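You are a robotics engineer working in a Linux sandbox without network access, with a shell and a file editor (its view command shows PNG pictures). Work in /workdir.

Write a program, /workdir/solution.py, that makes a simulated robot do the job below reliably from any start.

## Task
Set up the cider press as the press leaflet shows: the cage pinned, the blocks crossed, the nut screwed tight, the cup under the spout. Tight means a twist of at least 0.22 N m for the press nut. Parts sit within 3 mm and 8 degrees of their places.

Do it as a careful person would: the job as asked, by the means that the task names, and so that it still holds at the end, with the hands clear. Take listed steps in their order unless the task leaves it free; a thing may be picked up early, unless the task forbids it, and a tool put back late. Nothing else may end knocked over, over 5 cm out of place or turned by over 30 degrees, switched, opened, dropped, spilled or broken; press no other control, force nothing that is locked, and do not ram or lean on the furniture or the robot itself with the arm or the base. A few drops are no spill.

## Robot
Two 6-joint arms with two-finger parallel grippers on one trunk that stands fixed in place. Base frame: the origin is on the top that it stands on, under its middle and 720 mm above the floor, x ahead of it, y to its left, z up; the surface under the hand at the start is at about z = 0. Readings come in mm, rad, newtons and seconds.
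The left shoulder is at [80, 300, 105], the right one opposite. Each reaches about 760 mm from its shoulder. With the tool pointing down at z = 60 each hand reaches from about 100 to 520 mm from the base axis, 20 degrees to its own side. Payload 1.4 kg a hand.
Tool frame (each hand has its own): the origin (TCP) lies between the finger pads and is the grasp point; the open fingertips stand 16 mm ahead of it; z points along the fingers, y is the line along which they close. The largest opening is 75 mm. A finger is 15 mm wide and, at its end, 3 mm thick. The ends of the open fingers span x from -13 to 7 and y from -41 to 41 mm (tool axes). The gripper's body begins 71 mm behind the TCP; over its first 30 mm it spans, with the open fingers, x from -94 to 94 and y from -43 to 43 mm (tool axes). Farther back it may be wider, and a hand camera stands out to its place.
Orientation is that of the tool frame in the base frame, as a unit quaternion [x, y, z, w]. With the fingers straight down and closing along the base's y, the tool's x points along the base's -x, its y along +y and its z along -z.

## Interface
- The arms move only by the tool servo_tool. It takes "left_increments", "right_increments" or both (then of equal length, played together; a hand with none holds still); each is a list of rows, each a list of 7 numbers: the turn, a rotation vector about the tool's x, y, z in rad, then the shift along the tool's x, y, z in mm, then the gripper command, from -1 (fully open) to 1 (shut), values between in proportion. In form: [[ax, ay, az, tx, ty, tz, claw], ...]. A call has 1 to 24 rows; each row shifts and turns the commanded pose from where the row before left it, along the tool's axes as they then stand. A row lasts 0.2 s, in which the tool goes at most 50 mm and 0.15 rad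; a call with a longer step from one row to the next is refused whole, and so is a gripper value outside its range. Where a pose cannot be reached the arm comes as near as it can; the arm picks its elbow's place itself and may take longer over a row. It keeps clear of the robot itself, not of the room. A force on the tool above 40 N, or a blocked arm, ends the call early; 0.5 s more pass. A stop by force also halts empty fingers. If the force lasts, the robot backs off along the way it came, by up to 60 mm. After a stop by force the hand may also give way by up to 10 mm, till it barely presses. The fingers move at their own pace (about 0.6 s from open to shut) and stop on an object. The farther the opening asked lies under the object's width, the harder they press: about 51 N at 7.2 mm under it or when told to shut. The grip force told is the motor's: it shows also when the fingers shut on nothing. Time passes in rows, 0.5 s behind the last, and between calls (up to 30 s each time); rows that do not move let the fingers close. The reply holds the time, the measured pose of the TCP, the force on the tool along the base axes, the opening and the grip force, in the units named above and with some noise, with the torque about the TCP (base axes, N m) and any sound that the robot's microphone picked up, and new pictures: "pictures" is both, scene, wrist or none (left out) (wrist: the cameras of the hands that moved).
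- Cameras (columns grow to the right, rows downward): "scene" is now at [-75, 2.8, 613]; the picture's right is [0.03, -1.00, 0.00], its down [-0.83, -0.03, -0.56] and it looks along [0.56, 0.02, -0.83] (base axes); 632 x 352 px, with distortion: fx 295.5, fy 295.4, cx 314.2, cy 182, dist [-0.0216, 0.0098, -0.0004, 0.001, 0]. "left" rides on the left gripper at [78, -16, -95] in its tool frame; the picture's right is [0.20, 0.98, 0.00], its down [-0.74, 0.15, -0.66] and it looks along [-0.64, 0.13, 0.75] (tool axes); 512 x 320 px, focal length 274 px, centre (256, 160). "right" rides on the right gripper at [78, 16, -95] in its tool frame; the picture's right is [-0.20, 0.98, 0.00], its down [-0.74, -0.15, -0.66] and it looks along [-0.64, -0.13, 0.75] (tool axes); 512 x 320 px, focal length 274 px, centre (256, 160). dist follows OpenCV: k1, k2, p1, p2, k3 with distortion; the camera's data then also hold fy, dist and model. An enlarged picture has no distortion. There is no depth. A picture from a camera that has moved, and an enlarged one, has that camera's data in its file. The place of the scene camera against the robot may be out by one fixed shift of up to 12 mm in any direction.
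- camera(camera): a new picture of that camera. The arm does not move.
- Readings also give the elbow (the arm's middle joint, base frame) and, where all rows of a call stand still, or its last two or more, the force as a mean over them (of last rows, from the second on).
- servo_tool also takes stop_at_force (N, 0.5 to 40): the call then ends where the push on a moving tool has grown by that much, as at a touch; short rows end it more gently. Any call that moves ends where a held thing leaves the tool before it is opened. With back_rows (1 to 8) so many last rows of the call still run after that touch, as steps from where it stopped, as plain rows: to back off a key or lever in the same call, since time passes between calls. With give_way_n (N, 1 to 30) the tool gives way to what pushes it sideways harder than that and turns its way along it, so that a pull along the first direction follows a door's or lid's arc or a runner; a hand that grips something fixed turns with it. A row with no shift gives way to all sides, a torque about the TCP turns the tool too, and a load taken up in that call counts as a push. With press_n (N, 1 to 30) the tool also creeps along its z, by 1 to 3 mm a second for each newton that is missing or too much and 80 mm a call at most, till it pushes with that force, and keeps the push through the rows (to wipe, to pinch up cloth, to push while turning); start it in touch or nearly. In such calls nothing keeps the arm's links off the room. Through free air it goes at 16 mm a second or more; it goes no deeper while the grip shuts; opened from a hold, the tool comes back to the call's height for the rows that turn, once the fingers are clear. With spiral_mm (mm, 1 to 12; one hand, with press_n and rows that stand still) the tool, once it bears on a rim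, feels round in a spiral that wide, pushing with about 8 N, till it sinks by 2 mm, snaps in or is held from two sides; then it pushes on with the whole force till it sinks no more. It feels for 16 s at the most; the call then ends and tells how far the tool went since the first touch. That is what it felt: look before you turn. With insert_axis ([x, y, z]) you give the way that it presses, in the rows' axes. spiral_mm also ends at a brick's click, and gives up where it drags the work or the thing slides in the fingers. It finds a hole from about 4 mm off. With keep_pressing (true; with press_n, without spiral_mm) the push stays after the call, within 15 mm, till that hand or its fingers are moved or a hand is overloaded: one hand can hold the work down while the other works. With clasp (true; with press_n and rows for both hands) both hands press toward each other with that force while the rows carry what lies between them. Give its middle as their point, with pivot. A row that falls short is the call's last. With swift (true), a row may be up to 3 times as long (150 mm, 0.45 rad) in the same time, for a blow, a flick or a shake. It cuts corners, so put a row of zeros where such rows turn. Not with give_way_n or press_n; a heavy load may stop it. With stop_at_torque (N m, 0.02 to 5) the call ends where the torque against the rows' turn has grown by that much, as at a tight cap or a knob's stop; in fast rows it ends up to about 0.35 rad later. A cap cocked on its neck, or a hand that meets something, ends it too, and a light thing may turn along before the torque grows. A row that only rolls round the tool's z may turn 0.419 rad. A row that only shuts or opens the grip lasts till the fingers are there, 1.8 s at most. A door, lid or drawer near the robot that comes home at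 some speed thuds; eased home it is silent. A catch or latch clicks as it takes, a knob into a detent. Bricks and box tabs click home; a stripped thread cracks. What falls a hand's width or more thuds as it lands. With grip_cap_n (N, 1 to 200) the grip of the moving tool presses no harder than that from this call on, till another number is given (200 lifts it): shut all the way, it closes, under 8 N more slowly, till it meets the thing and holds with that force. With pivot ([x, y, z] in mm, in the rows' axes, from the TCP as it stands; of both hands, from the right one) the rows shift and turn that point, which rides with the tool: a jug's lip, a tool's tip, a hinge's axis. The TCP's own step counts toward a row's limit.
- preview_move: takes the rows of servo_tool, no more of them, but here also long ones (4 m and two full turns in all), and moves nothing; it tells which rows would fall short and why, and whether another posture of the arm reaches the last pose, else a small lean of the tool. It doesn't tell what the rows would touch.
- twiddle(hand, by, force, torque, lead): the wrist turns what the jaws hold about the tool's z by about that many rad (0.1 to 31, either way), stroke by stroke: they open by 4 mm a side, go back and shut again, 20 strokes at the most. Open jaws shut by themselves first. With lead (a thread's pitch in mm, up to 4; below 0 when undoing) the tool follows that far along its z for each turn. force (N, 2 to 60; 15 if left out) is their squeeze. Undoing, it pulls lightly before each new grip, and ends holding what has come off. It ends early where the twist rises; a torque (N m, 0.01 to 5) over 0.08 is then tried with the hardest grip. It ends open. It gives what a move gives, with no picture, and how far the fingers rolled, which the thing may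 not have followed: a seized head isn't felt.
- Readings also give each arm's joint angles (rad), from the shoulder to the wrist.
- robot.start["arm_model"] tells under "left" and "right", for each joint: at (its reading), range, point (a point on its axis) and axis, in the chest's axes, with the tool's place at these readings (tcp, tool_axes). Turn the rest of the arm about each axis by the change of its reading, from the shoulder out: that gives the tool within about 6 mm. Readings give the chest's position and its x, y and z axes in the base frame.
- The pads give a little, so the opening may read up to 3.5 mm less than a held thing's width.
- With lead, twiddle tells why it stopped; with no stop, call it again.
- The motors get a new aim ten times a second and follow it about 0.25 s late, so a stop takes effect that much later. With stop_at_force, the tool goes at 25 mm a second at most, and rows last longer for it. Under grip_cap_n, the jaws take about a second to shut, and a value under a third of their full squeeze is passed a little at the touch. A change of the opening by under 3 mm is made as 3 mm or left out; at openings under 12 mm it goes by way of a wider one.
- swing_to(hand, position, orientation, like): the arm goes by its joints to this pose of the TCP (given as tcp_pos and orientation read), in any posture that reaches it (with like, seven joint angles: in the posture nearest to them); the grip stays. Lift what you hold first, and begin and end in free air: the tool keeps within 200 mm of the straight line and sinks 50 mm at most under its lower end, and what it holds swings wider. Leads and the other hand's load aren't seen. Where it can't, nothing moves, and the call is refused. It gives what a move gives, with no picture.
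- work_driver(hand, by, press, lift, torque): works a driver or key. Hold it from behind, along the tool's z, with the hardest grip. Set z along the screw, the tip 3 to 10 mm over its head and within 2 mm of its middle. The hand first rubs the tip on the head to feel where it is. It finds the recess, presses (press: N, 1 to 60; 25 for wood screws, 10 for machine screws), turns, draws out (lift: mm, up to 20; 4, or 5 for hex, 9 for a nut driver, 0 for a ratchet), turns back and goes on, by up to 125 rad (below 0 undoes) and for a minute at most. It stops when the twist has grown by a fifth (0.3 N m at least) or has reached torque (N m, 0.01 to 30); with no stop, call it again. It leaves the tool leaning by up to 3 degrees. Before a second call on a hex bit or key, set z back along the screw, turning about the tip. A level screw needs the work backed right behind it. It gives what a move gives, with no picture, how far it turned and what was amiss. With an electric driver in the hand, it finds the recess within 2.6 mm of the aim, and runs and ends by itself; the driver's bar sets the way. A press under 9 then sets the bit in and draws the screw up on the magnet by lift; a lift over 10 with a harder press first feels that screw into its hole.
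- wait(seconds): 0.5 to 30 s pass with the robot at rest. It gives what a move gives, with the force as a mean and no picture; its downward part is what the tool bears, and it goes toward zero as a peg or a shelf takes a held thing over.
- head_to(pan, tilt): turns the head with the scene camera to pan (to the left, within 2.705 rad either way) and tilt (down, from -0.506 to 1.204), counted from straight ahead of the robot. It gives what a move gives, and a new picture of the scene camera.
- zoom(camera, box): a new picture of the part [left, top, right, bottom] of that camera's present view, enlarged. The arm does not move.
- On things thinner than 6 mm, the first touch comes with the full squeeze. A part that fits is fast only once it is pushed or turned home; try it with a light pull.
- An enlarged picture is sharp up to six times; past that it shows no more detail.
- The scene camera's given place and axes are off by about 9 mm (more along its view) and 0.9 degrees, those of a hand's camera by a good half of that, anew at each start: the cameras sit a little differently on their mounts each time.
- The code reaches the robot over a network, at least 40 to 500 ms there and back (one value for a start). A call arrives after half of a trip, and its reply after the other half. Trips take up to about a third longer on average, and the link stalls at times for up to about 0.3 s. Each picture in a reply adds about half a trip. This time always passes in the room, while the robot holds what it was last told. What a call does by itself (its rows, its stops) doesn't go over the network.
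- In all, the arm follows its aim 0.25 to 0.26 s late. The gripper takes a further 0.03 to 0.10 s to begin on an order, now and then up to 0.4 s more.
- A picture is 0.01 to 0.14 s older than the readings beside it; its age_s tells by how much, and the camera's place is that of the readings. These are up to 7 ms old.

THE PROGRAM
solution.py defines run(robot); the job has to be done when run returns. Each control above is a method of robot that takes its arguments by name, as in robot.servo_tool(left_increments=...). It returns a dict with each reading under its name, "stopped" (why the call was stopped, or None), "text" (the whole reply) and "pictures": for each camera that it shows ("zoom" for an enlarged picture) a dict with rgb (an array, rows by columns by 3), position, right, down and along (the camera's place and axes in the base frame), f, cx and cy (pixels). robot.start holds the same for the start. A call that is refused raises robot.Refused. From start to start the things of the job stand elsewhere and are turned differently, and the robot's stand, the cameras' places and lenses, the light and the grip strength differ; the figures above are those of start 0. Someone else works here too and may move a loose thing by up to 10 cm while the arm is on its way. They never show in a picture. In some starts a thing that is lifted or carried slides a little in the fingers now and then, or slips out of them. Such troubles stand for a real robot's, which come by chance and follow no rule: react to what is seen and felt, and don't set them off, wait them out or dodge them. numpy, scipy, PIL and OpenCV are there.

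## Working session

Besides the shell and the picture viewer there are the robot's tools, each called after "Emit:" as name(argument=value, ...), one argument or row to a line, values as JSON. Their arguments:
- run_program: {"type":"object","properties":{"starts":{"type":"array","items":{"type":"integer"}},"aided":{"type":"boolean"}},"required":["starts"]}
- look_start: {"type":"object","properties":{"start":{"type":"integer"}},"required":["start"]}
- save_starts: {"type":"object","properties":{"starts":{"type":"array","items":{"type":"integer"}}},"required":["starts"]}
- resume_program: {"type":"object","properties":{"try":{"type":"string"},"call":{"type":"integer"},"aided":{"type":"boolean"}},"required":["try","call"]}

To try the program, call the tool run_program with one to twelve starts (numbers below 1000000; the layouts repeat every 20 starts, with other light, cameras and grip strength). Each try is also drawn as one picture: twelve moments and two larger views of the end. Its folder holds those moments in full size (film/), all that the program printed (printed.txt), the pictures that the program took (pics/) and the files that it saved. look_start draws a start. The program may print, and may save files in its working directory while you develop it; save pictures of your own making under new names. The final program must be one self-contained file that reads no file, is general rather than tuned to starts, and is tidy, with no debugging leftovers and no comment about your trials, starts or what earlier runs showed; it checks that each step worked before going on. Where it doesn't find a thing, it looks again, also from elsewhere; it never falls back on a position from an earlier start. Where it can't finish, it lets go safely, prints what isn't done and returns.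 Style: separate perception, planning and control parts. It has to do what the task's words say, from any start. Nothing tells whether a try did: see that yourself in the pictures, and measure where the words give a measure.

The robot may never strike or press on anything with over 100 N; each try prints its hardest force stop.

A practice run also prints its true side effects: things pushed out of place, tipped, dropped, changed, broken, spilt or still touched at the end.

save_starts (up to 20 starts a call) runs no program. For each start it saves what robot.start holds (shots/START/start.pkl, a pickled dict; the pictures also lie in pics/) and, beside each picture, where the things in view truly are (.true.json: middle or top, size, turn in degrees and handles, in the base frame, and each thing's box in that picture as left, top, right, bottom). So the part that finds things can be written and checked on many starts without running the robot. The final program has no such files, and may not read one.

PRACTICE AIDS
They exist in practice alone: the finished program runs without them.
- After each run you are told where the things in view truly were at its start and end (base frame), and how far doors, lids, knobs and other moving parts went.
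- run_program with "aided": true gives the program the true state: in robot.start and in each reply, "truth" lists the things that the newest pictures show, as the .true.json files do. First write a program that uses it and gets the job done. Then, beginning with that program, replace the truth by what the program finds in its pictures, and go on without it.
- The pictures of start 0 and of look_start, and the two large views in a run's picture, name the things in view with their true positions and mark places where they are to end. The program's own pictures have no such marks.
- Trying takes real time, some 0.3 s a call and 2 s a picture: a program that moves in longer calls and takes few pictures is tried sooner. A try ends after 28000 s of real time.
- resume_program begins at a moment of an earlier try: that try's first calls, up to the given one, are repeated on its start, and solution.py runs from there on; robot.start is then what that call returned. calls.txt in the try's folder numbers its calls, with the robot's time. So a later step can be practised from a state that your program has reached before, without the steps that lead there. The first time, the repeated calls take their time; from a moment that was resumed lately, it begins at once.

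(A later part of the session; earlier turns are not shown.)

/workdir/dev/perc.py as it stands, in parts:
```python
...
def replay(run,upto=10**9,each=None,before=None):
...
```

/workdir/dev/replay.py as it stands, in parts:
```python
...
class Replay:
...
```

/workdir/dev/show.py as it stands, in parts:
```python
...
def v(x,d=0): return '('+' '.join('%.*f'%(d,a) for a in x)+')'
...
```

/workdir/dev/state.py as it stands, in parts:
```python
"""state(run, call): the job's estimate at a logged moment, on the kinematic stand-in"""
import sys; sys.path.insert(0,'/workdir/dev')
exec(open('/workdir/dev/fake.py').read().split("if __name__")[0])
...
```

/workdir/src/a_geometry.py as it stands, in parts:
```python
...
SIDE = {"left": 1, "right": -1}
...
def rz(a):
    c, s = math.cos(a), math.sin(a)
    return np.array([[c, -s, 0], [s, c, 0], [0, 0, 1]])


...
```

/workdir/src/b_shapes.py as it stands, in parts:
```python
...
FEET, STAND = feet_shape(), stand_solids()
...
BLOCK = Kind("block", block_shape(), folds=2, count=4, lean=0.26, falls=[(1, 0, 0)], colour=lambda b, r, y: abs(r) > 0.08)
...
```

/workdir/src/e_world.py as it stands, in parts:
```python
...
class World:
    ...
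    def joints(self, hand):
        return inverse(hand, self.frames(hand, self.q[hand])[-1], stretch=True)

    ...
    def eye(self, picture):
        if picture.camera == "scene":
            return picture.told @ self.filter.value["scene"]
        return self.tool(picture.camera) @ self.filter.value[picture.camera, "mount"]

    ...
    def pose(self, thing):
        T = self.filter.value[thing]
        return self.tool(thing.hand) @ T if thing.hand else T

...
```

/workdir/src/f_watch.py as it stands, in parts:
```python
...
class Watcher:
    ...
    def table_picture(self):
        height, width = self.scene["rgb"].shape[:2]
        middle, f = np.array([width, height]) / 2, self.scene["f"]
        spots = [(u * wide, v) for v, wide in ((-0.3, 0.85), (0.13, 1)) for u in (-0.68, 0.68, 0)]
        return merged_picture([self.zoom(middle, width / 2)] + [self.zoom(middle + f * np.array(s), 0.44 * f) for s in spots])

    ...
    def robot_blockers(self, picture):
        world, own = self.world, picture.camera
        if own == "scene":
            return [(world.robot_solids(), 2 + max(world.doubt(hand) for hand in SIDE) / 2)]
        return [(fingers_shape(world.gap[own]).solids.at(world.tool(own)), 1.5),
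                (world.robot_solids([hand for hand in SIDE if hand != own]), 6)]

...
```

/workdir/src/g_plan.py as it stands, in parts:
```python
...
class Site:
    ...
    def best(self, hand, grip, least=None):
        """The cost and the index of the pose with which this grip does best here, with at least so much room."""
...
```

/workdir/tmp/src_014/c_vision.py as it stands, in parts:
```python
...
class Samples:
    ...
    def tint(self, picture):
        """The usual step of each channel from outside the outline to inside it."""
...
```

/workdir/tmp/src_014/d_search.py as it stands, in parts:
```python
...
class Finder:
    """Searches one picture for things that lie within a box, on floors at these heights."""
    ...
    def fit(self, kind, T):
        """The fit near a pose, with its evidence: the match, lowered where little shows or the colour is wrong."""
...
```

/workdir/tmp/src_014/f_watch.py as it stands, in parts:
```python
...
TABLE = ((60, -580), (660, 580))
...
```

View /workdir/tmp/m.png

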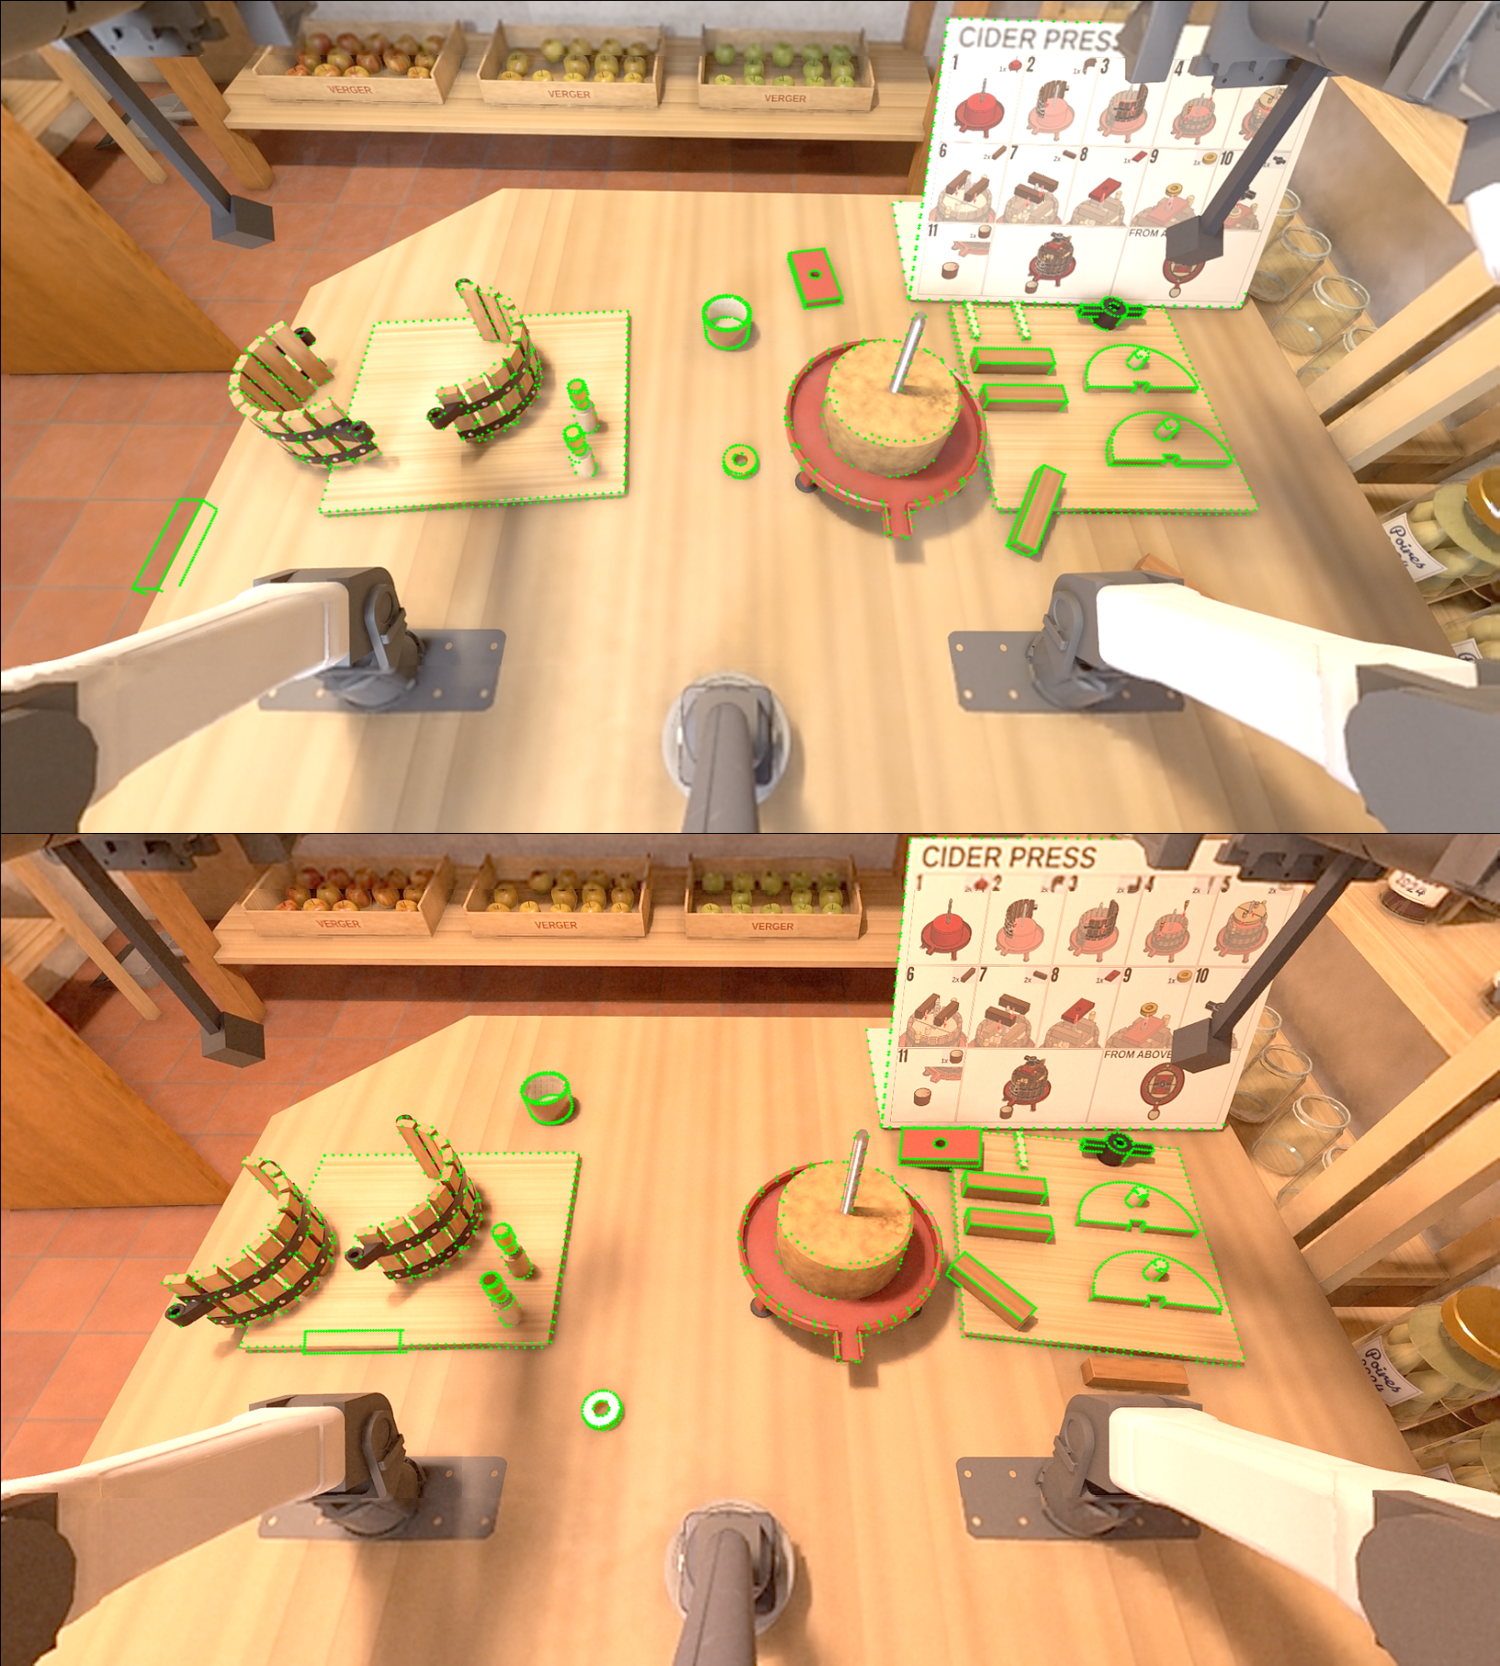

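```bash
cd /workdir; cat src/d_search.py
```

```text
# ======================================================================================
# Perception: searching the table for a shape
# ======================================================================================

TEMPLATE_POINTS, EDGE_LEVELS = 42, 6


@functools.lru_cache(None)
def template(shape, direction):
    """Points on the edges that show from a direction, about the shape's centre, and the edges' directions."""
    toward = unit(direction)
    eye_at = shape.centre + 700 * toward
    shown, outline = shown_edges(shape, eye_at)
    along = (shape.b - shape.a)[shown]
    lengths = np.linalg.norm(np.cross(along, toward), axis=1) * (shape.weight * np.where(outline, 1, 0.6))[shown]
    k, share = spread_over(lengths, lengths.sum() / 160)
    points = shape.a[shown[k]] + share[:, None] * along[k]
    seen = np.nonzero(~shape.solids.hide(points, eye_at, -0.6))[0]
    chosen = seen[np.linspace(0, len(seen) - 1, TEMPLATE_POINTS).astype(int)]
    return points[chosen] - shape.centre, along[k[chosen]]


class TopView:
    """A picture's edges, laid on level planes over a box of a floor; arrays are indexed by x, then y."""

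    def __init__(self, picture, eye, box, cell, contrast, floor):
        self.picture, self.eye, self.cell, self.box, self.floor = picture, eye, cell, np.array(box, float), floor
        self.eye_at = eye[:3, 3] - floor * UP
        self.cells = ((self.box[1] - self.box[0]) / cell).astype(int) + 1
        self.rim = 52 if cell < 4 else 40
        corner, size = self.box[0] - self.rim * cell, self.cells + 2 * self.rim
        heights = np.arange(0, min(45 * cell, 0.55 * self.eye_at[2]) + cell, cell)
        spots = corner + cell * np.arange(size.max())[:, None]
        spots = [self.eye_at[:2] + (spots - self.eye_at[:2]) * self.eye_at[2] / (self.eye_at[2] - z) for z in heights]
        ends = np.array([s[n, [0, 1]] for s in (spots[0], spots[-1]) for n in (0, size - 1)])
        origin, fine = np.maximum(ends.min(0), corner - 200), cell / 2
        self.size = tuple(((np.minimum(ends.max(0), corner + size * cell + 200) - origin) / fine).astype(int)[::-1])
        self.index = [[np.round((s[:size[a], a] - origin[a]) / fine).astype(int) for a in (0, 1)] for s in spots]
        lens = np.array([[picture.f, 0, picture.middle[0]], [0, picture.f, picture.middle[1]], [0, 0, 1]])
        self.to_picture = lens @ eye[:3, :3].T @ np.column_stack([[0, fine, 0], [fine, 0, 0], [*origin, 0] - self.eye_at])
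        blur = 0.3 * fine * picture.f / norm([*self.box.mean(0), 0] - self.eye_at)
        flat = self.flattened(cv2.GaussianBlur(picture.channels, (0, 0), blur), cv2.BORDER_REPLICATE)
        maps = [np.clip(m * EDGE_LEVELS / 0.85 + 1.2, 0, EDGE_LEVELS).astype(np.uint8) for m in edge_maps(flat, 2, contrast)]
        self.layers = np.array([[m.take(i, 0, mode="clip").take(k, 1, mode="clip") for m in maps] for i, k in self.index])

    def flattened(self, image, border):
        return cv2.warpPerspective(image, self.to_picture, self.size, borderMode=border,
                                   flags=cv2.WARP_INVERSE_MAP | cv2.INTER_LINEAR)

    def erase(self, solids):
        """Lets what these solids cover in the picture count neither for nor against a shape."""
        free = np.ones((self.picture.height, self.picture.width), np.uint8)
        for pixels, depth in zip(*self.picture.project(self.eye, solids.corners)):
            if depth.min() > 20:
                outline = cv2.convexHull(pixels.astype(np.int32))
                cv2.fillConvexPoly(free, outline, 0)
                cv2.polylines(free, [outline], True, 0, 5)
        free = self.flattened(free, cv2.BORDER_CONSTANT)
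        for layer, (i, k) in zip(self.layers, self.index):
            keep = free.take(i, 0, mode="clip").take(k, 1, mode="clip")
            layer *= keep
            layer += 2 - 2 * keep

    def search(self, shape, turns, count):
        """The likeliest few poses of a shape that touches the floor in one of these orientations."""
        heights = [-((shape.hull - shape.centre) @ R[2]).min() for R in turns]
        tiles = np.ceil(self.cells * self.cell / max(0.42 * self.eye_at[2], 100)).astype(int)
        cuts = [np.linspace(0, cells, n + 1).astype(int) for cells, n in zip(self.cells, tiles)]
        found = []
        for (i0, i1), (k0, k1) in itertools.product(*(zip(c, c[1:]) for c in cuts)):
            windows = np.lib.stride_tricks.sliding_window_view(self.layers, (i1 - i0, k1 - k0), (2, 3))
            middle = self.box[0] + self.cell * np.array([i0 + i1, k0 + k1]) / 2
            for R, z in zip(turns, heights):
                toward = unit(self.eye_at - [*middle, z])
                points, along = (v @ R.T for v in template(shape, tuple(np.round(4 * toward @ R))))
                along = along[:, :2] - along[:, 2:] * toward[:2] / toward[2]
                i, k = np.round(points[:, :2] / self.cell).astype(int).clip(-self.rim, self.rim).T + self.rim
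                layer = np.round((points[:, 2] + z) / self.cell).astype(int).clip(0, len(windows) - 1)
                score = windows[layer, sectors(along * [1, -1]), i + i0, k + k0].sum(0, dtype=np.uint8)
                for value, k, i in peaks(score, 1 if len(turns) > 3 else 3, 4):
                    found.append((value, np.array([*(self.box[0] + self.cell * np.array([i + i0, k + k0])), z]), R))
        poses = []
        for _, centre, R in sorted(found, key=lambda f: -f[0])[:60 * count]:
            T = pose(centre + self.floor * UP - R @ shape.centre, R)
            moves = [np.linalg.norm(apply(T - other, shape.hull), axis=1).max() for other in poses]
            if min(moves, default=np.inf) > 0.17 * shape.radius + 8 and sum(m < shape.radius for m in moves) < 3:
                poses.append(T)
            if len(poses) == count:
                break
        return poses


@functools.lru_cache(None)
def orientations(kind, tilted):
    """The ways that a thing of this kind may stand: level, or tilted by a board's edge."""
    fineness = kind.cell * (3.2 if tilted else 2.2) / kind.shape.levers[2]
    count = math.ceil(2 * np.pi / kind.folds / fineness) if kind.folds else 1
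    yaws = [rz(2 * np.pi * n / count / max(kind.folds, 1)) for n in range(count)]
    if not tilted:
        return [R for R in yaws if kind is not LEAFLET or R[0, 0] > 0.5]
    rings = round(kind.lean / max(0.14, 5 / kind.shape.radius))
    return [rot(kind.lean * ring / (rings + 0.3) * rz(a)[0]) @ R for ring in range(1, rings + 1)
            for a in np.arange(6 * ring) * np.pi / (3 * ring) for R in yaws]


@functools.lru_cache(None)
def fallen_orientations(kind):
    """The ways that a thing of this kind may lie after a fall."""
    count = math.ceil(2 * np.pi * kind.shape.radius / (2.6 * kind.cell))
    leans = [np.eye(3)] + [rot(0.22 * rz(a)[0]) for a in np.arange(4) * np.pi / 2]
    return [rz(2 * np.pi * n / count) @ lean @ facing_down(down) for down in kind.falls for lean in leans for n in range(count)]


def variances(shift, turn):
    return np.diag(np.concatenate([np.broadcast_to(shift, 3), np.broadcast_to(turn, 3)]) ** 2.0)


def about(centre, cov):
    """The covariance of a pose's twist, from that of a twist about a point of it."""
    A = adjoint(pose(centre))
    return A @ cov @ A.T


def sighting_cov(shape, T, eye, across, along, turn):
    """A covariance that is wide along the line of sight."""
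    ray = unit(apply(inv(T), eye[:3, 3]) - shape.centre)
    cov = variances(across, turn)
    cov[:3, :3] += along ** 2 * np.outer(ray, ray)
    return about(shape.centre, cov)


class Finder:
    """Searches one picture for things that lie within a box, on floors at these heights."""

    def __init__(self, picture, eye, box, blockers, floors=(0,)):
        self.picture, self.eye, self.box, self.floors = picture, eye, box, floors
        self.blockers, self.views = list(blockers), {}

    def view(self, kind, floor):
        key = (kind.cell, kind.contrast, floor)
        if key not in self.views:
            self.views[key] = TopView(self.picture, self.eye, self.box, *key)
            self.views[key].erase(Solids.joined([solids for solids, _ in self.blockers]))
        return self.views[key]

    def explain(self, solids):
        self.blockers.append((solids, -0.3))
        for view in self.views.values():
            view.erase(solids)

    def fit(self, kind, T):
        """The fit near a pose, with its evidence: the match, lowered where little shows or the colour is wrong."""
        turn = 0.02 + 3.5 / kind.shape.radius if kind in PARTS else [0.01, 0.01, 0.03]
        cov = sighting_cov(kind.shape, T, self.eye, 3 if kind in PARTS else 5, 12, turn)
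        fit = Fit(kind.shape, T, self.picture, self.eye, cov, self.blockers, shifts=False)
        fit.evidence = fit.score * min(1.0, 0.5 + 0.75 * fit.seen * min(1.0, fit.samples.framed + 0.3))
        if fit.match and kind.colour and not kind.colour(*fit.samples.tint(self.picture)):
            fit.evidence *= 0.7
        if kind.lean:
            fit.evidence -= min(0.07 * (tilt(fit.pose) / kind.lean) ** 2, 0.08)
        return fit

    def mark(self, kind, T):
        return mark_shows(kind, T, self.picture, self.eye, self.blockers)

    def best(self, kind, known, tilted, fallen):
        """The best fit of a kind, apart from those at the known places."""
        fit = self.best_of(kind, known, orientations(kind, False))
        if tilted and kind.lean and fit.evidence < 0.68:
            fit = max(fit, self.best_of(kind, known, orientations(kind, True)), key=lambda f: f.evidence)
        fits = [fit]
        if fallen and kind.falls:
            fits.append(self.best_of(kind, known, fallen_orientations(kind)))
        elif kind in BOARDS:
            fits += [self.fit(kind, fit.pose @ pose(R=rz(n * np.pi / 2))) for n in (1, 2, 3)]
        elif kind is PRESS:
            turned = [fit.pose @ pose(R=rz(a)) for a in np.radians(np.arange(0, 360, 2))]
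            fits = [self.fit(kind, max(turned, key=lambda T: self.mark(kind, T)))]
        return max(fits, key=lambda f: f.evidence)

    def best_of(self, kind, known, turns):
        count = 14 if kind in BOARDS or len(turns) > 300 else 7
        fits = [self.fit(kind, T) for floor in self.floors for T in self.view(kind, floor).search(kind.shape, turns, count)]
        for fit, place in itertools.product(fits, known):
            centre = apply(fit.pose, kind.shape.centre)
            if norm(np.cross(unit(centre - self.eye[:3, 3]), place - centre)) < 14:
                fit.evidence = 0.0
        return max(fits, key=lambda f: f.evidence)
```

```bash
cd /workdir; cat src/b_shapes.py | sed -n 1,441p | grep -n "" | sed -n 150,441p | cut -d: -f2-
```

```text
    def finish(self):
        self.rows = rows = np.array(self.rows, float).reshape(-1, 15)
        self.a, self.b, self.n1, self.n2 = (rows[:, i:i + 3] for i in (0, 3, 6, 9))
        self.weight, self.look, self.smooth = rows[:, 12], rows[:, 13].astype(int), rows[:, 14] > 0
        self.solids = Solids.around(self.clouds, self.slack)
        every = np.vstack(self.clouds)
        self.hull = every[ConvexHull(every).vertices]
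        self.centre = (every.min(0) + every.max(0)) / 2
        self.radius = np.linalg.norm(every - self.centre, axis=1).max()
        self.levers = levers(every - self.centre)
        k, share = spread_over(np.linalg.norm(self.b - self.a, axis=1), 4.0)
        self.skin = np.vstack([self.hull, self.a[k] + share[:, None] * (self.b - self.a)[k]])
        return self


class Group:
    """Several shapes, each at its pose, taken as one."""

    def __init__(self, members):
        self.a, self.b = (np.vstack([apply(T, getattr(s, end)) for s, T in members]) for end in "ab")
        self.n1, self.n2 = (np.vstack([getattr(s, n) @ T[:3, :3].T for s, T in members]) for n in ("n1", "n2"))
        self.weight, self.look, self.smooth = (np.hstack([getattr(s, name) for s, _ in members])
                                               for name in ("weight", "look", "smooth"))
        self.solids = Solids.joined([s.solids.at(T) for s, T in members])
        self.centre = self.a.mean(0)
        self.radius = np.linalg.norm(self.a - self.centre, axis=1).max()
        self.levers = levers(self.a - self.centre)


FLOOR, POMACE, SPINDLE_TOP = 50.5, 108.2, 209.0
EYE_X, LOW_EYE, HIGH_EYE, PIN_SHAFT, KNOB_Y = 86.8, (40.7, 55.3), (57.2, 72.3), 39.1, 34.0
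BOARD_TOP, TIP = 10.0, 16.0
PAD = np.array([1.0, 0.0, 12.0])  # the middle of the pads' grip, in tool axes


def spout_shape(s):
    for y in (9.1, -12):
        s.box(-125, -101, y, y + 2.9, 45.2, 58.5, look=RED, weights=(1, 1, 1), skip=(1,))
    s.box(-125, -101, -9.1, 9.1, 45.2, FLOOR, look=RED, weights=(1, 0, 1), skip=(0, 1, 2))
    return s.finish()


def press_shape():
    """The spindle is the z axis and the spout points along -x."""
    s = Shape()
    s.lathe([(0, 45, 0), (99.9, 45, 0.7), (101, 60.35, 0.7), (99.35, 63.1, 0.6), (95.9, 60.8, 0.5), (95.2, FLOOR, 0),
             (0, FLOOR, 0)], look=RED, arc=(-3.017, 3.017), steps=40)
    s.cylinder(98, 0, 50, r1=99)
    for a in np.radians(np.arange(-150, 151, 30)):
        s.solid([[r * math.cos(a + b), r * math.sin(a + b), z]
                 for b in (-0.25, 0.25) for r in (99.5, 101) for z in (50, 60.5)], slack=2)
    s.lathe([(90, FLOOR, 0), (63.2, FLOOR, 0.7), (63.2, 104, 1), (59.1, POMACE, 0.5), (0, POMACE, 0)], steps=40)
    s.cylinder(63.2, FLOOR, 104)
    s.cylinder(63.2, 104, POMACE, r1=59.1)
    s.lathe([(0, POMACE, 0), (5.6, POMACE, 0), (5.6, 203, 0), (3.85, SPINDLE_TOP, 1), (0, SPINDLE_TOP, 0)], steps=24)
    s.cylinder(5.6, POMACE, 203, slack=1)
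    s.cylinder(5.6, 203, SPINDLE_TOP, r1=3.85, slack=2)
    return spout_shape(s)


def eyes_shape(s, eye_foot, eye_top):
    for side in (1, -1):
        s.lathe([(0, eye_foot, 0), (8.14, eye_foot, 1), (8.14, eye_top, 1), (5.05, eye_top, 0.5), (4, eye_top - 1.5, 0)],
                at=(side * EYE_X, 0), look=DARK, steps=20)
        s.cylinder(8.14, eye_foot, eye_top, (side * EYE_X, 0))
        s.solid([[side * x, y, z] for x, y in ((77, 4), (74, 21), (92, 7), (85, 3)) for z in (eye_foot, eye_top)])
    return s.finish()


def half_shape(eye_foot, eye_top):
    """The cage's axis is the z axis, the staves stand at y > 0 and the eyes lie on the x axis."""
    s = Shape()
    for a in np.radians(np.arange(10, 180, 20)):
        s.box(65.25, 75.27, -9.84, 9.84, 0, 85, at=pose(R=rz(a)), weights=(0.3, 0.6, 1), bevel=0.3)
    angles = np.linspace(0.02, np.pi - 0.02, 19)
    rim = np.column_stack([np.cos(angles), np.sin(angles), 0 * angles])
    for foot, top in ((10, 23.5), (50, 63.6)):
        for a, b in zip(rim, rim[1:]):
            s.edge(76.7 * a + foot * UP, 76.7 * b + foot * UP, a + b, -UP, 1, DARK, True)
            s.edge(75.2 * a + top * UP, 75.2 * b + top * UP, a + b, 0.02 * UP - a - b, 1, DARK, True)
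        for a in np.radians(np.arange(20, 170, 20)):
            s.solid([[r * math.cos(a + b), r * math.sin(a + b), z]
                     for b in (-0.175, 0.175) for r in (75.5, 77.2) for z in (foot, top)])
    return eyes_shape(s, eye_foot, eye_top)


def pin_shape():
    s = Shape()
    s.lathe([(0, 53.3, 0), (8.5, 53.3, 1), (8.5, 68.45, 1), (7, 70, 1), (0, 70, 0)], steps=20)
    s.lathe([(0, PIN_SHAFT, 0), (6.65, PIN_SHAFT, 1), (6.65, 53.3, 0), (0, 53.3, 0)], steps=20)
    s.lathe([(0, 0, 0), (2, 0, 0.7), (3.16, 2.5, 0), (3.16, PIN_SHAFT, 0), (0, PIN_SHAFT, 0)], steps=20)
    s.cylinder(8.5, 53.3, 69.3)
    s.cylinder(6.65, PIN_SHAFT, 53.3)
    s.cylinder(3.16, 0, PIN_SHAFT, r1=3.2)
    return s.finish()


def lid_shape():
    """The straight side runs along the x axis; the knob stands at y > 0."""
    s = Shape()
    arc = [(62.46 * math.cos(a), 62.46 * math.sin(a)) for a in np.linspace(0.0152, np.pi - 0.0152, 21)]
    notch = [(-7.9, 0.95), (-7.9, 7.9), (7.9, 7.9), (7.9, 0.95)]
    s.prism(arc + notch, 0, 11.1, weights=(0.5, 1, 1), solid=False)
    for piece in (arc[:10] + notch[3:], arc[11:] + notch[:1], arc[9:12] + notch[1:3]):
        s.solid([[x, y, z] for x, y in piece for z in (0, 11.1)])
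    s.lathe([(20, 11.1, 0), (7.45, 11.1, 0.7), (7.45, 28.6, 1), (6.34, 31, 0.6), (0, 31, 0)], at=(0, KNOB_Y), steps=20)
    s.cylinder(7.45, 11.1, 29.2, (0, KNOB_Y))
    return s.finish()


def block_shape():
    s = Shape()
    s.box(-44, 44, -11, 11, 0, 22, weights=(0.5, 1, 1), bevel=0.3)
    return s.finish()


def plate_shape():
    s = Shape()
    s.box(-45, 45, -24, 24, 0, 12, weights=(0.7, 1, 1), bevel=0.3, look=RED)
    s.lathe([(20, 12, 0), (7, 12, 1), (7, 0, 0)], steps=20)
    return s.finish()


def washer_shape():
    s = Shape()
    s.lathe([(0, 0.4, 0), (17.44, 0.4, 0.6), (17.44, 9.7, 1), (7.3, 9.7, 1), (7.3, 0, 0)], steps=24)
    s.cylinder(17.6, 0, 10)
    return s.finish()


def nut_shape():
    """The wings lie along the x axis."""
    s = Shape()
    s.lathe([(0, 0.4, 0), (15.44, 0.4, 0.6), (15.44, 25.1, 1), (6, 25.1, 0.7), (6, 0, 0)], steps=24, look=DARK)
    s.cylinder(15.6, 0, 25.5)
    for a in (0, np.pi):
        s.box(15, 40, -4.8, 4.8, 11.25, 22.3, at=pose(R=rz(a)), weights=(1, 1, 1), look=DARK, bevel=0.3, skip=(3,))
    return s.finish()


def cup_shape():
    s = Shape()
    s.lathe([(0, 0.2, 0), (22.8, 0.2, 0.2), (26.1, 4.6, 0.4), (27.9, 38, 0.7), (25.1, 38, 1), (25, 3.3, 0.6), (0, 3.3, 0)],
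            steps=24, outline=0.6)
    s.cylinder(24, 0, 3)
    for a in np.arange(10) * np.pi / 5:
        s.solid([[r * math.cos(a + b), r * math.sin(a + b), z] for b in (-0.315, 0.315)
                 for r, z in ((25.9, 3), (26.6, 3), (26, 38), (28.2, 38))], slack=0.5)
    return s.finish()


def cage_board_shape():
    s = Shape()
    s.box(-124.5, 124.5, -149.5, 149.5, 0, BOARD_TOP, weights=(0.5, 0, 1))
    for at in PIN_HOLDERS:
        s.lathe([(20, BOARD_TOP, 0), (10.9, BOARD_TOP, 0.5), (10.9, 43.1, 1), (5, 44, 0)], at=at, steps=16)
        s.cylinder(10.9, BOARD_TOP, 43.5, at)
    return s.finish()


def block_board_shape():
    s = Shape()
    s.box(-139.5, 139.5, -134.5, 134.5, 0, BOARD_TOP, weights=(0.5, 0, 1))
    for y in (54.5, 114.5):
        s.box(83, 138.4, y - 3.8, y + 3.8, BOARD_TOP, 17, weights=(1, 2, 2))
    return s.finish()


def leaflet_shape():
    s = Shape()
    s.box(0, 1.5, -211, 211, 0, 302.5, at=pose([-96, 0, 3.6], ry(0.527)), weights=(1, 1, 1), solid=False)
    s.box(-94, 97.6, -211, 211, 0, 1.5, weights=(0, 0, 1))
    s.solid([[x, y, z] for x, z in ((-96, 3.6), (56, 265), (58, 263), (50, 3.6)) for y in (-211, 211)], slack=4)
    return s.finish()


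def finger_shape(side):
    """In tool axes, with the gripper shut. The sections are z, front x, inner y, outer y and back x."""
    s = Shape()
    sections = [(TIP, 6.7, 0.27, 2.83, -4), (2.4, 7.1, 0.17, 5.04, -16.1), (-11.8, 7.25, 1.05, 7.53, -29.1),
                (-32, 7.5, 2.28, 15.8, -47.5), (-46, 7.4, 3.1, 21.8, -60.1)]
    rings = [np.array([[front, side * inner, z], [front, side * outer, z], [back, side * outer, z], [back, side * inner, z]])
             for z, front, inner, outer, back in sections]
    for n, (A, B) in enumerate(zip(rings, rings[1:])):
        faces = [side * np.cross(B[k] - A[(k + 1) % 4], B[(k + 1) % 4] - A[k]) for k in range(4)]
        for k in range(4):
            s.edge(A[k], B[k], faces[k - 1], faces[k], 1, DARK, True)
            if n == 0:
                s.edge(A[k], A[(k + 1) % 4], faces[k], UP, 2, DARK, True)
        s.solid(np.vstack([A, B]), slack=(0, 0.5, 1.5, 2)[n])
    s.solid([[x, side * y, z] for x, z in ((7.5, -46), (7.5, -70), (-93, -70), (-93, -47), (-55, -38))
             for y in (3, 27)], slack=3)
    return s.finish()


def palm_solids(hand):
    """In tool axes: the finger rails, the motor, and the camera on its stalk."""
    s = Shape()
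    s.brick((-94, 8), (-45, 45), (-62, -90), slack=3)
    s.cylinder(30, -145, -90, (-44, 0), slack=4)
    s.brick((-20, 85), sorted((6 * SIDE[hand], -22 * SIDE[hand])), (-113, -128), slack=5)
    s.brick((74, 108), sorted((SIDE[hand], -33 * SIDE[hand])), (-97, -130), slack=5)
    return s.finish().solids


def link_solids():
    """The solids that ride with each of the first five joints, in that joint's frame."""
    links = [Shape() for _ in range(5)]
    links[0].brick((-38, 55), (-42, 42), (-60, 36), slack=5)
    links[1].brick((-26, 26), (-30, 30), (30, 200), slack=8)
    links[1].brick((-36, 36), (-46, 46), (185, 300), slack=8)
    links[2].brick((-88, 20), (-36, 36), (-30, 75), slack=8)
    links[2].brick((-84, -36), (-26, 26), (75, 210), slack=8)
    links[2].brick((-92, -28), (-38, 38), (200, 277), slack=8)
    links[3].brick((-85, 34), (-38, 38), (0, 104), slack=6)
    links[4].brick((-42, 42), (-33, 33), (-32, 30), slack=6)
    return [s.finish().solids for s in links]


def feet_shape():
    """The plates on which the arms stand."""
    s = Shape()
    for y in (300, -300):
        s.box(23.8, 93.3, y - 98.7, y + 98.7, 0, 3, weights=(0.5, 0, 1), look=DARK)
    return s.finish()


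def stand_solids():
    """The feet of both arms and the column of the head."""
    s = Shape()
    for y in (300, -300):
        s.brick((22, 96), (y - 101, y + 101), (0, 4), slack=2)
        s.brick((22, 98), (y - 40, y + 40), (0, 60), slack=4)
    s.cylinder(50, 0, 20, slack=5)
    s.solid([[x + dx, y, z] for x, z in ((0, 0), (-110, 480)) for dx in (-45, 35) for y in (-40, 40)], slack=10)
    return s.finish().solids


PIN_HOLDERS = ((-94.5, -109.5), (-39.5, -109.5))
FINGERS = {side: finger_shape(side) for side in (1, -1)}
PALMS = {hand: palm_solids(hand) for hand in SIDE}
LINKS = link_solids()
FEET, STAND = feet_shape(), stand_solids()


def fingers_shape(gap):
    return Group([(FINGERS[side], pose([0, side * gap / 2, 0])) for side in (1, -1)])


@functools.lru_cache(64)
def gripper_solids(hand, gap):
    return Solids.joined([fingers_shape(gap).solids, PALMS[hand]])


def arm_solids(hand, q):
    return Solids.joined([link.at(F) for link, F in zip(LINKS, link_frames(hand, q))])


class Kind:
    """A sort of thing.

    weight: in N, where it bends the arm; folds: how often it looks the same in a full turn (0: it is round);
    lean: how far it may tilt on a board's edge;
    falls: its directions that may point down after a fall; mark: the edges that tell it from a look-alike;
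    colour: a test on its brightness, redness and yellowness against its surroundings;
    cell and contrast: how coarsely it is searched for.
    """

    def __init__(self, name, shape, weight=0.0, folds=1, count=1, lean=0.0, falls=(), mark=None, colour=None,
                 cell=3.0, contrast=0.05):
        self.name, self.shape, self.weight, self.folds, self.count = name, shape, weight, folds, count
        self.lean, self.falls, self.mark, self.colour, self.cell, self.contrast = lean, falls, mark, colour, cell, contrast


HALF_FALLS = ((0, 1, 0), (0, -1, -0.1), (0, 0, 1))
PRESS = Kind("press", press_shape(), mark=spout_shape(Shape()))
LEAFLET = Kind("leaflet", leaflet_shape(), colour=lambda b, r, y: b - r - y > 0.3, cell=6.0, contrast=0.25)
LOW_HALF = Kind("low-eyed half", half_shape(*LOW_EYE), 1.8, lean=0.3, falls=HALF_FALLS, mark=eyes_shape(Shape(), *LOW_EYE))
HIGH_HALF = Kind("high-eyed half", half_shape(*HIGH_EYE), 1.8, lean=0.3, falls=HALF_FALLS, mark=eyes_shape(Shape(), *HIGH_EYE))
PIN = Kind("pin", pin_shape(), folds=0, count=2, falls=[(1, 0, -0.1)], colour=lambda b, r, y: math.hypot(r, y) > 0.15)
LID = Kind("lid", lid_shape(), count=2, lean=0.2, falls=[(0, -0.6, 0.8)])
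BLOCK = Kind("block", block_shape(), folds=2, count=4, lean=0.26, falls=[(1, 0, 0)], colour=lambda b, r, y: abs(r) > 0.08)
PLATE = Kind("plate", plate_shape(), 3.8, folds=2, lean=0.3, colour=lambda b, r, y: r > 0.3)
WASHER = Kind("washer", washer_shape(), 0.6, folds=0, lean=0.65, falls=[(1, 0, 0)],
              colour=lambda b, r, y: math.hypot(r, y) > 0.15)
NUT = Kind("nut", nut_shape(), 1.7, folds=2, lean=0.5, falls=[(0, 1, 0), (0, 0, 1)], colour=lambda b, r, y: b < -0.25)
CUP = Kind("cup", cup_shape(), folds=0, lean=0.45, falls=[(1, 0, -0.05), (0, 0, 1)])
CAGE_BOARD = Kind("cage board", cage_board_shape())
BLOCK_BOARD = Kind("block board", block_board_shape())
HALVES, BOARDS = (HIGH_HALF, LOW_HALF), (CAGE_BOARD, BLOCK_BOARD)
PARTS = HALVES + (PLATE, NUT, CUP, BLOCK, LID, WASHER, PIN)
KINDS = (PRESS, LEAFLET) + PARTS + BOARDS
```

```bash
cd /workdir/dev; export OMP_NUM_THREADS=1 OPENBLAS_NUM_THREADS=1; cat > /tmp/ph.py <<'E'
import sys; sys.path.insert(0,'/workdir/dev')
from perc import *
run='014_start56'
R=Replay(run); upto=next(e['call'] for e in R.EV if e.get('op')=='survey')
def each(S,o):
    if o['op']=='survey':
        P=S.V.table_picture(); W=S.W; eye=W.eye(P); rb=S.V.robot_blockers(P); print('margin',rb[0][1],[v(W.joints(h),2) for h in SIDE])
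        for nm,bl in (('none',[]),('robot',rb),('stand',[(STAND,-0.3)]),('robot4',[(rb[0][0],4)])):
            F=Finder(P,eye,np.array(TABLE),bl); best=max((F.fit(BLOCK,pose([170,-382,0],rz(a))) for a in np.radians(np.arange(70,111,5))),key=lambda f:f.evidence)
            print(nm,'ev %.2f score %.2f match %.2f seen %.2f'%(best.evidence,best.score,best.match,best.seen),v(best.pose[:3,3]),v(np.array(best.samples.tint(P)),2))
        for u,w in ((180,510),(310,290),(500,188),(1400,480-0),(1330,370),(1480,610),(120,620)):
            p=np.array([u,w])*P.width/1500; d=eye[:3,:3]@[(p[0]-P.middle[0])/P.f,(p[1]-P.middle[1])/P.f,1]
            print((u,w),v(eye[:3,3]-d*eye[2,3]/d[2]),end=' ')
replay(run,upto,each)
E
python3 /tmp/ph.py; grep -n "class Fit" -A62 ../src/c_vision.py
```

```text
margin 9.924530461876191 ['(-0.00 -0.55 1.65 0.66 1.57 0.00)', '(0.00 -0.56 1.66 0.65 1.57 -0.01)']
none ev 0.69 score 0.69 match 0.69 seen 1.00 (171 -384 -2) (-0.37 0.30 0.15)
robot ev 0.39 score 0.80 match 0.83 seen 0.29 (173 -378 11) (-1.14 0.02 -0.13)
stand ev 0.69 score 0.69 match 0.69 seen 1.00 (171 -384 -2) (-0.37 0.30 0.15)
robot4 ev 0.52 score 0.73 match 0.75 seen 0.35 (169 -380 8) (-0.47 0.08 -0.06)
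(180, 510) (206 550 -0) (310, 290) (508 530 0) (500, 188) (707 334 0) (1400, 480) (242 -688 0) (1330, 370) (386 -685 0) (1480, 610) (107 -688 0) (120, 620) (97 553 0) 174:class Fit:
175-    """Where a picture shows a shape. Twists are the shape's, against the eye, in the shape's own axes."""
176-
177-    SCATTER = np.vstack([np.zeros(6), np.random.default_rng(0).normal(size=(39, 6))])
178-
179-    def __init__(self, shape, T, picture, eye, cov, blockers=(), shifts=True):
180-        self.shape, self.prior, self.picture, self.eye, self.blockers = shape, T, picture, eye, blockers
181-        self.cov, self.stiffness = cov, np.linalg.inv(cov + 1e-10 * np.eye(6))
182-        self.pose, self.twist, self.match, self.seen, self.score = T, np.zeros(6), 0.0, 0.0, -1.0
183-        self.samples = samples = Samples(shape, T, picture, eye, blockers)
184-        if len(samples) < 10:
185-            return
186-        starts = self.starts(samples) if shifts else [(np.zeros(6), cov)]
187-        tries = [self.refine(start, spread, 40) for start, spread in starts]
188-        tries = [t for t in tries if t]
189-        result = max(tries, key=lambda t: t["score"]) if tries else None
190-        for reach in (5, 3):
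191-            result = result and self.refine(result["twist"], result["cov"] * 30, 8 if reach > 3 else 1, reach)
192-        if result:
193-            self.__dict__.update(result)
194-
195-    def starts(self, samples):
196-        J = samples.jacobian @ adjoint(self.prior)
197-        if np.sqrt(((J @ self.cov) * J).sum(1)).mean() < 3.5:
198-            return [(np.zeros(6), self.cov)]
199-        middle, step = samples.local.mean(0), np.diag([0.1] * 3 + [0.001] * 3)
200-        here = self.picture.project(self.eye, apply(self.prior, middle))[0]
201-        A = np.array([(self.picture.project(self.eye, apply(moved(self.prior, d), middle))[0] - here) / d.sum()
202-                      for d in step]).T
203-        shift_cov = A @ self.cov @ A.T + 4 * np.eye(2)
204-        gain = self.cov @ A.T @ np.linalg.inv(shift_cov)
205-        left = self.cov - gain @ A @ self.cov
206-        slack = math.sqrt(max(((J @ left) * J).sum(1).mean() - 3.5, 0.5))
207-        return [(gain @ shift, left) for shift in likely_shifts(self.picture, samples, shift_cov, slack)]
208-
209-    def refine(self, start, spread, count, reach=None):
210-        """Draws `count` scattered guesses onto the nearest edges and keeps the best."""
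211-        T = moved(self.prior, start)
212-        samples = Samples(self.shape, T, self.picture, self.eye, self.blockers)
213-        if len(samples) < 10:
214-            return None
215-        J = samples.jacobian @ adjoint(T)
216-        values, vectors = np.linalg.eigh(spread)
217-        guesses = self.SCATTER[:count] @ (vectors * np.sqrt(values.clip(0))).T
218-        sigma = np.sqrt(((J @ spread) * J).sum(1).mean())
219-        reach = reach or int(np.clip(3 * sigma + 2, 4, 36))
220-        strength, offset = self.picture.steps_across(samples.pixels, samples.normals, samples.look, reach)
221-        order = np.argsort(-strength, axis=1)[:, :2 + reach // 5]
222-        strength, offset = (np.take_along_axis(v, order, 1).astype(np.float32) for v in (strength, offset))
223-        noise = np.hypot(0.45, 0.22 * samples.scale)
224-        trust = samples.weight * np.minimum(samples.spacing / samples.scale / 6, 1) / noise ** 2
225-        outer = (J[:, :, None] * J[:, None]).reshape(-1, 36)
226-        for widening in np.geomspace(max(reach / 6, 0.8), 0.3, 7 if count > 1 else 4):
227-            width = np.hypot(widening, 1.5 * noise).astype(np.float32)
228-            miss = (offset - (guesses @ J.T).astype(np.float32)[..., None]) / width[:, None]
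229-            pull = strength ** 2 * np.exp(-0.5 * miss ** 2)
230-            total = pull.sum(-1)
231-            weight = trust * total / (total + 0.3)
232-            information = (weight @ outer).reshape(-1, 6, 6)
233-            drive = (weight * (pull * offset).sum(-1) / (total + 1e-9)) @ J
234-            guesses = np.linalg.solve(information + self.stiffness, (drive - self.stiffness @ start)[..., None])[..., 0]
235-        miss = (offset - (guesses @ J.T)[..., None]) / (2 * noise[:, None])
236-        hit = (strength * np.exp(-0.5 * miss ** 2)).max(-1)
```

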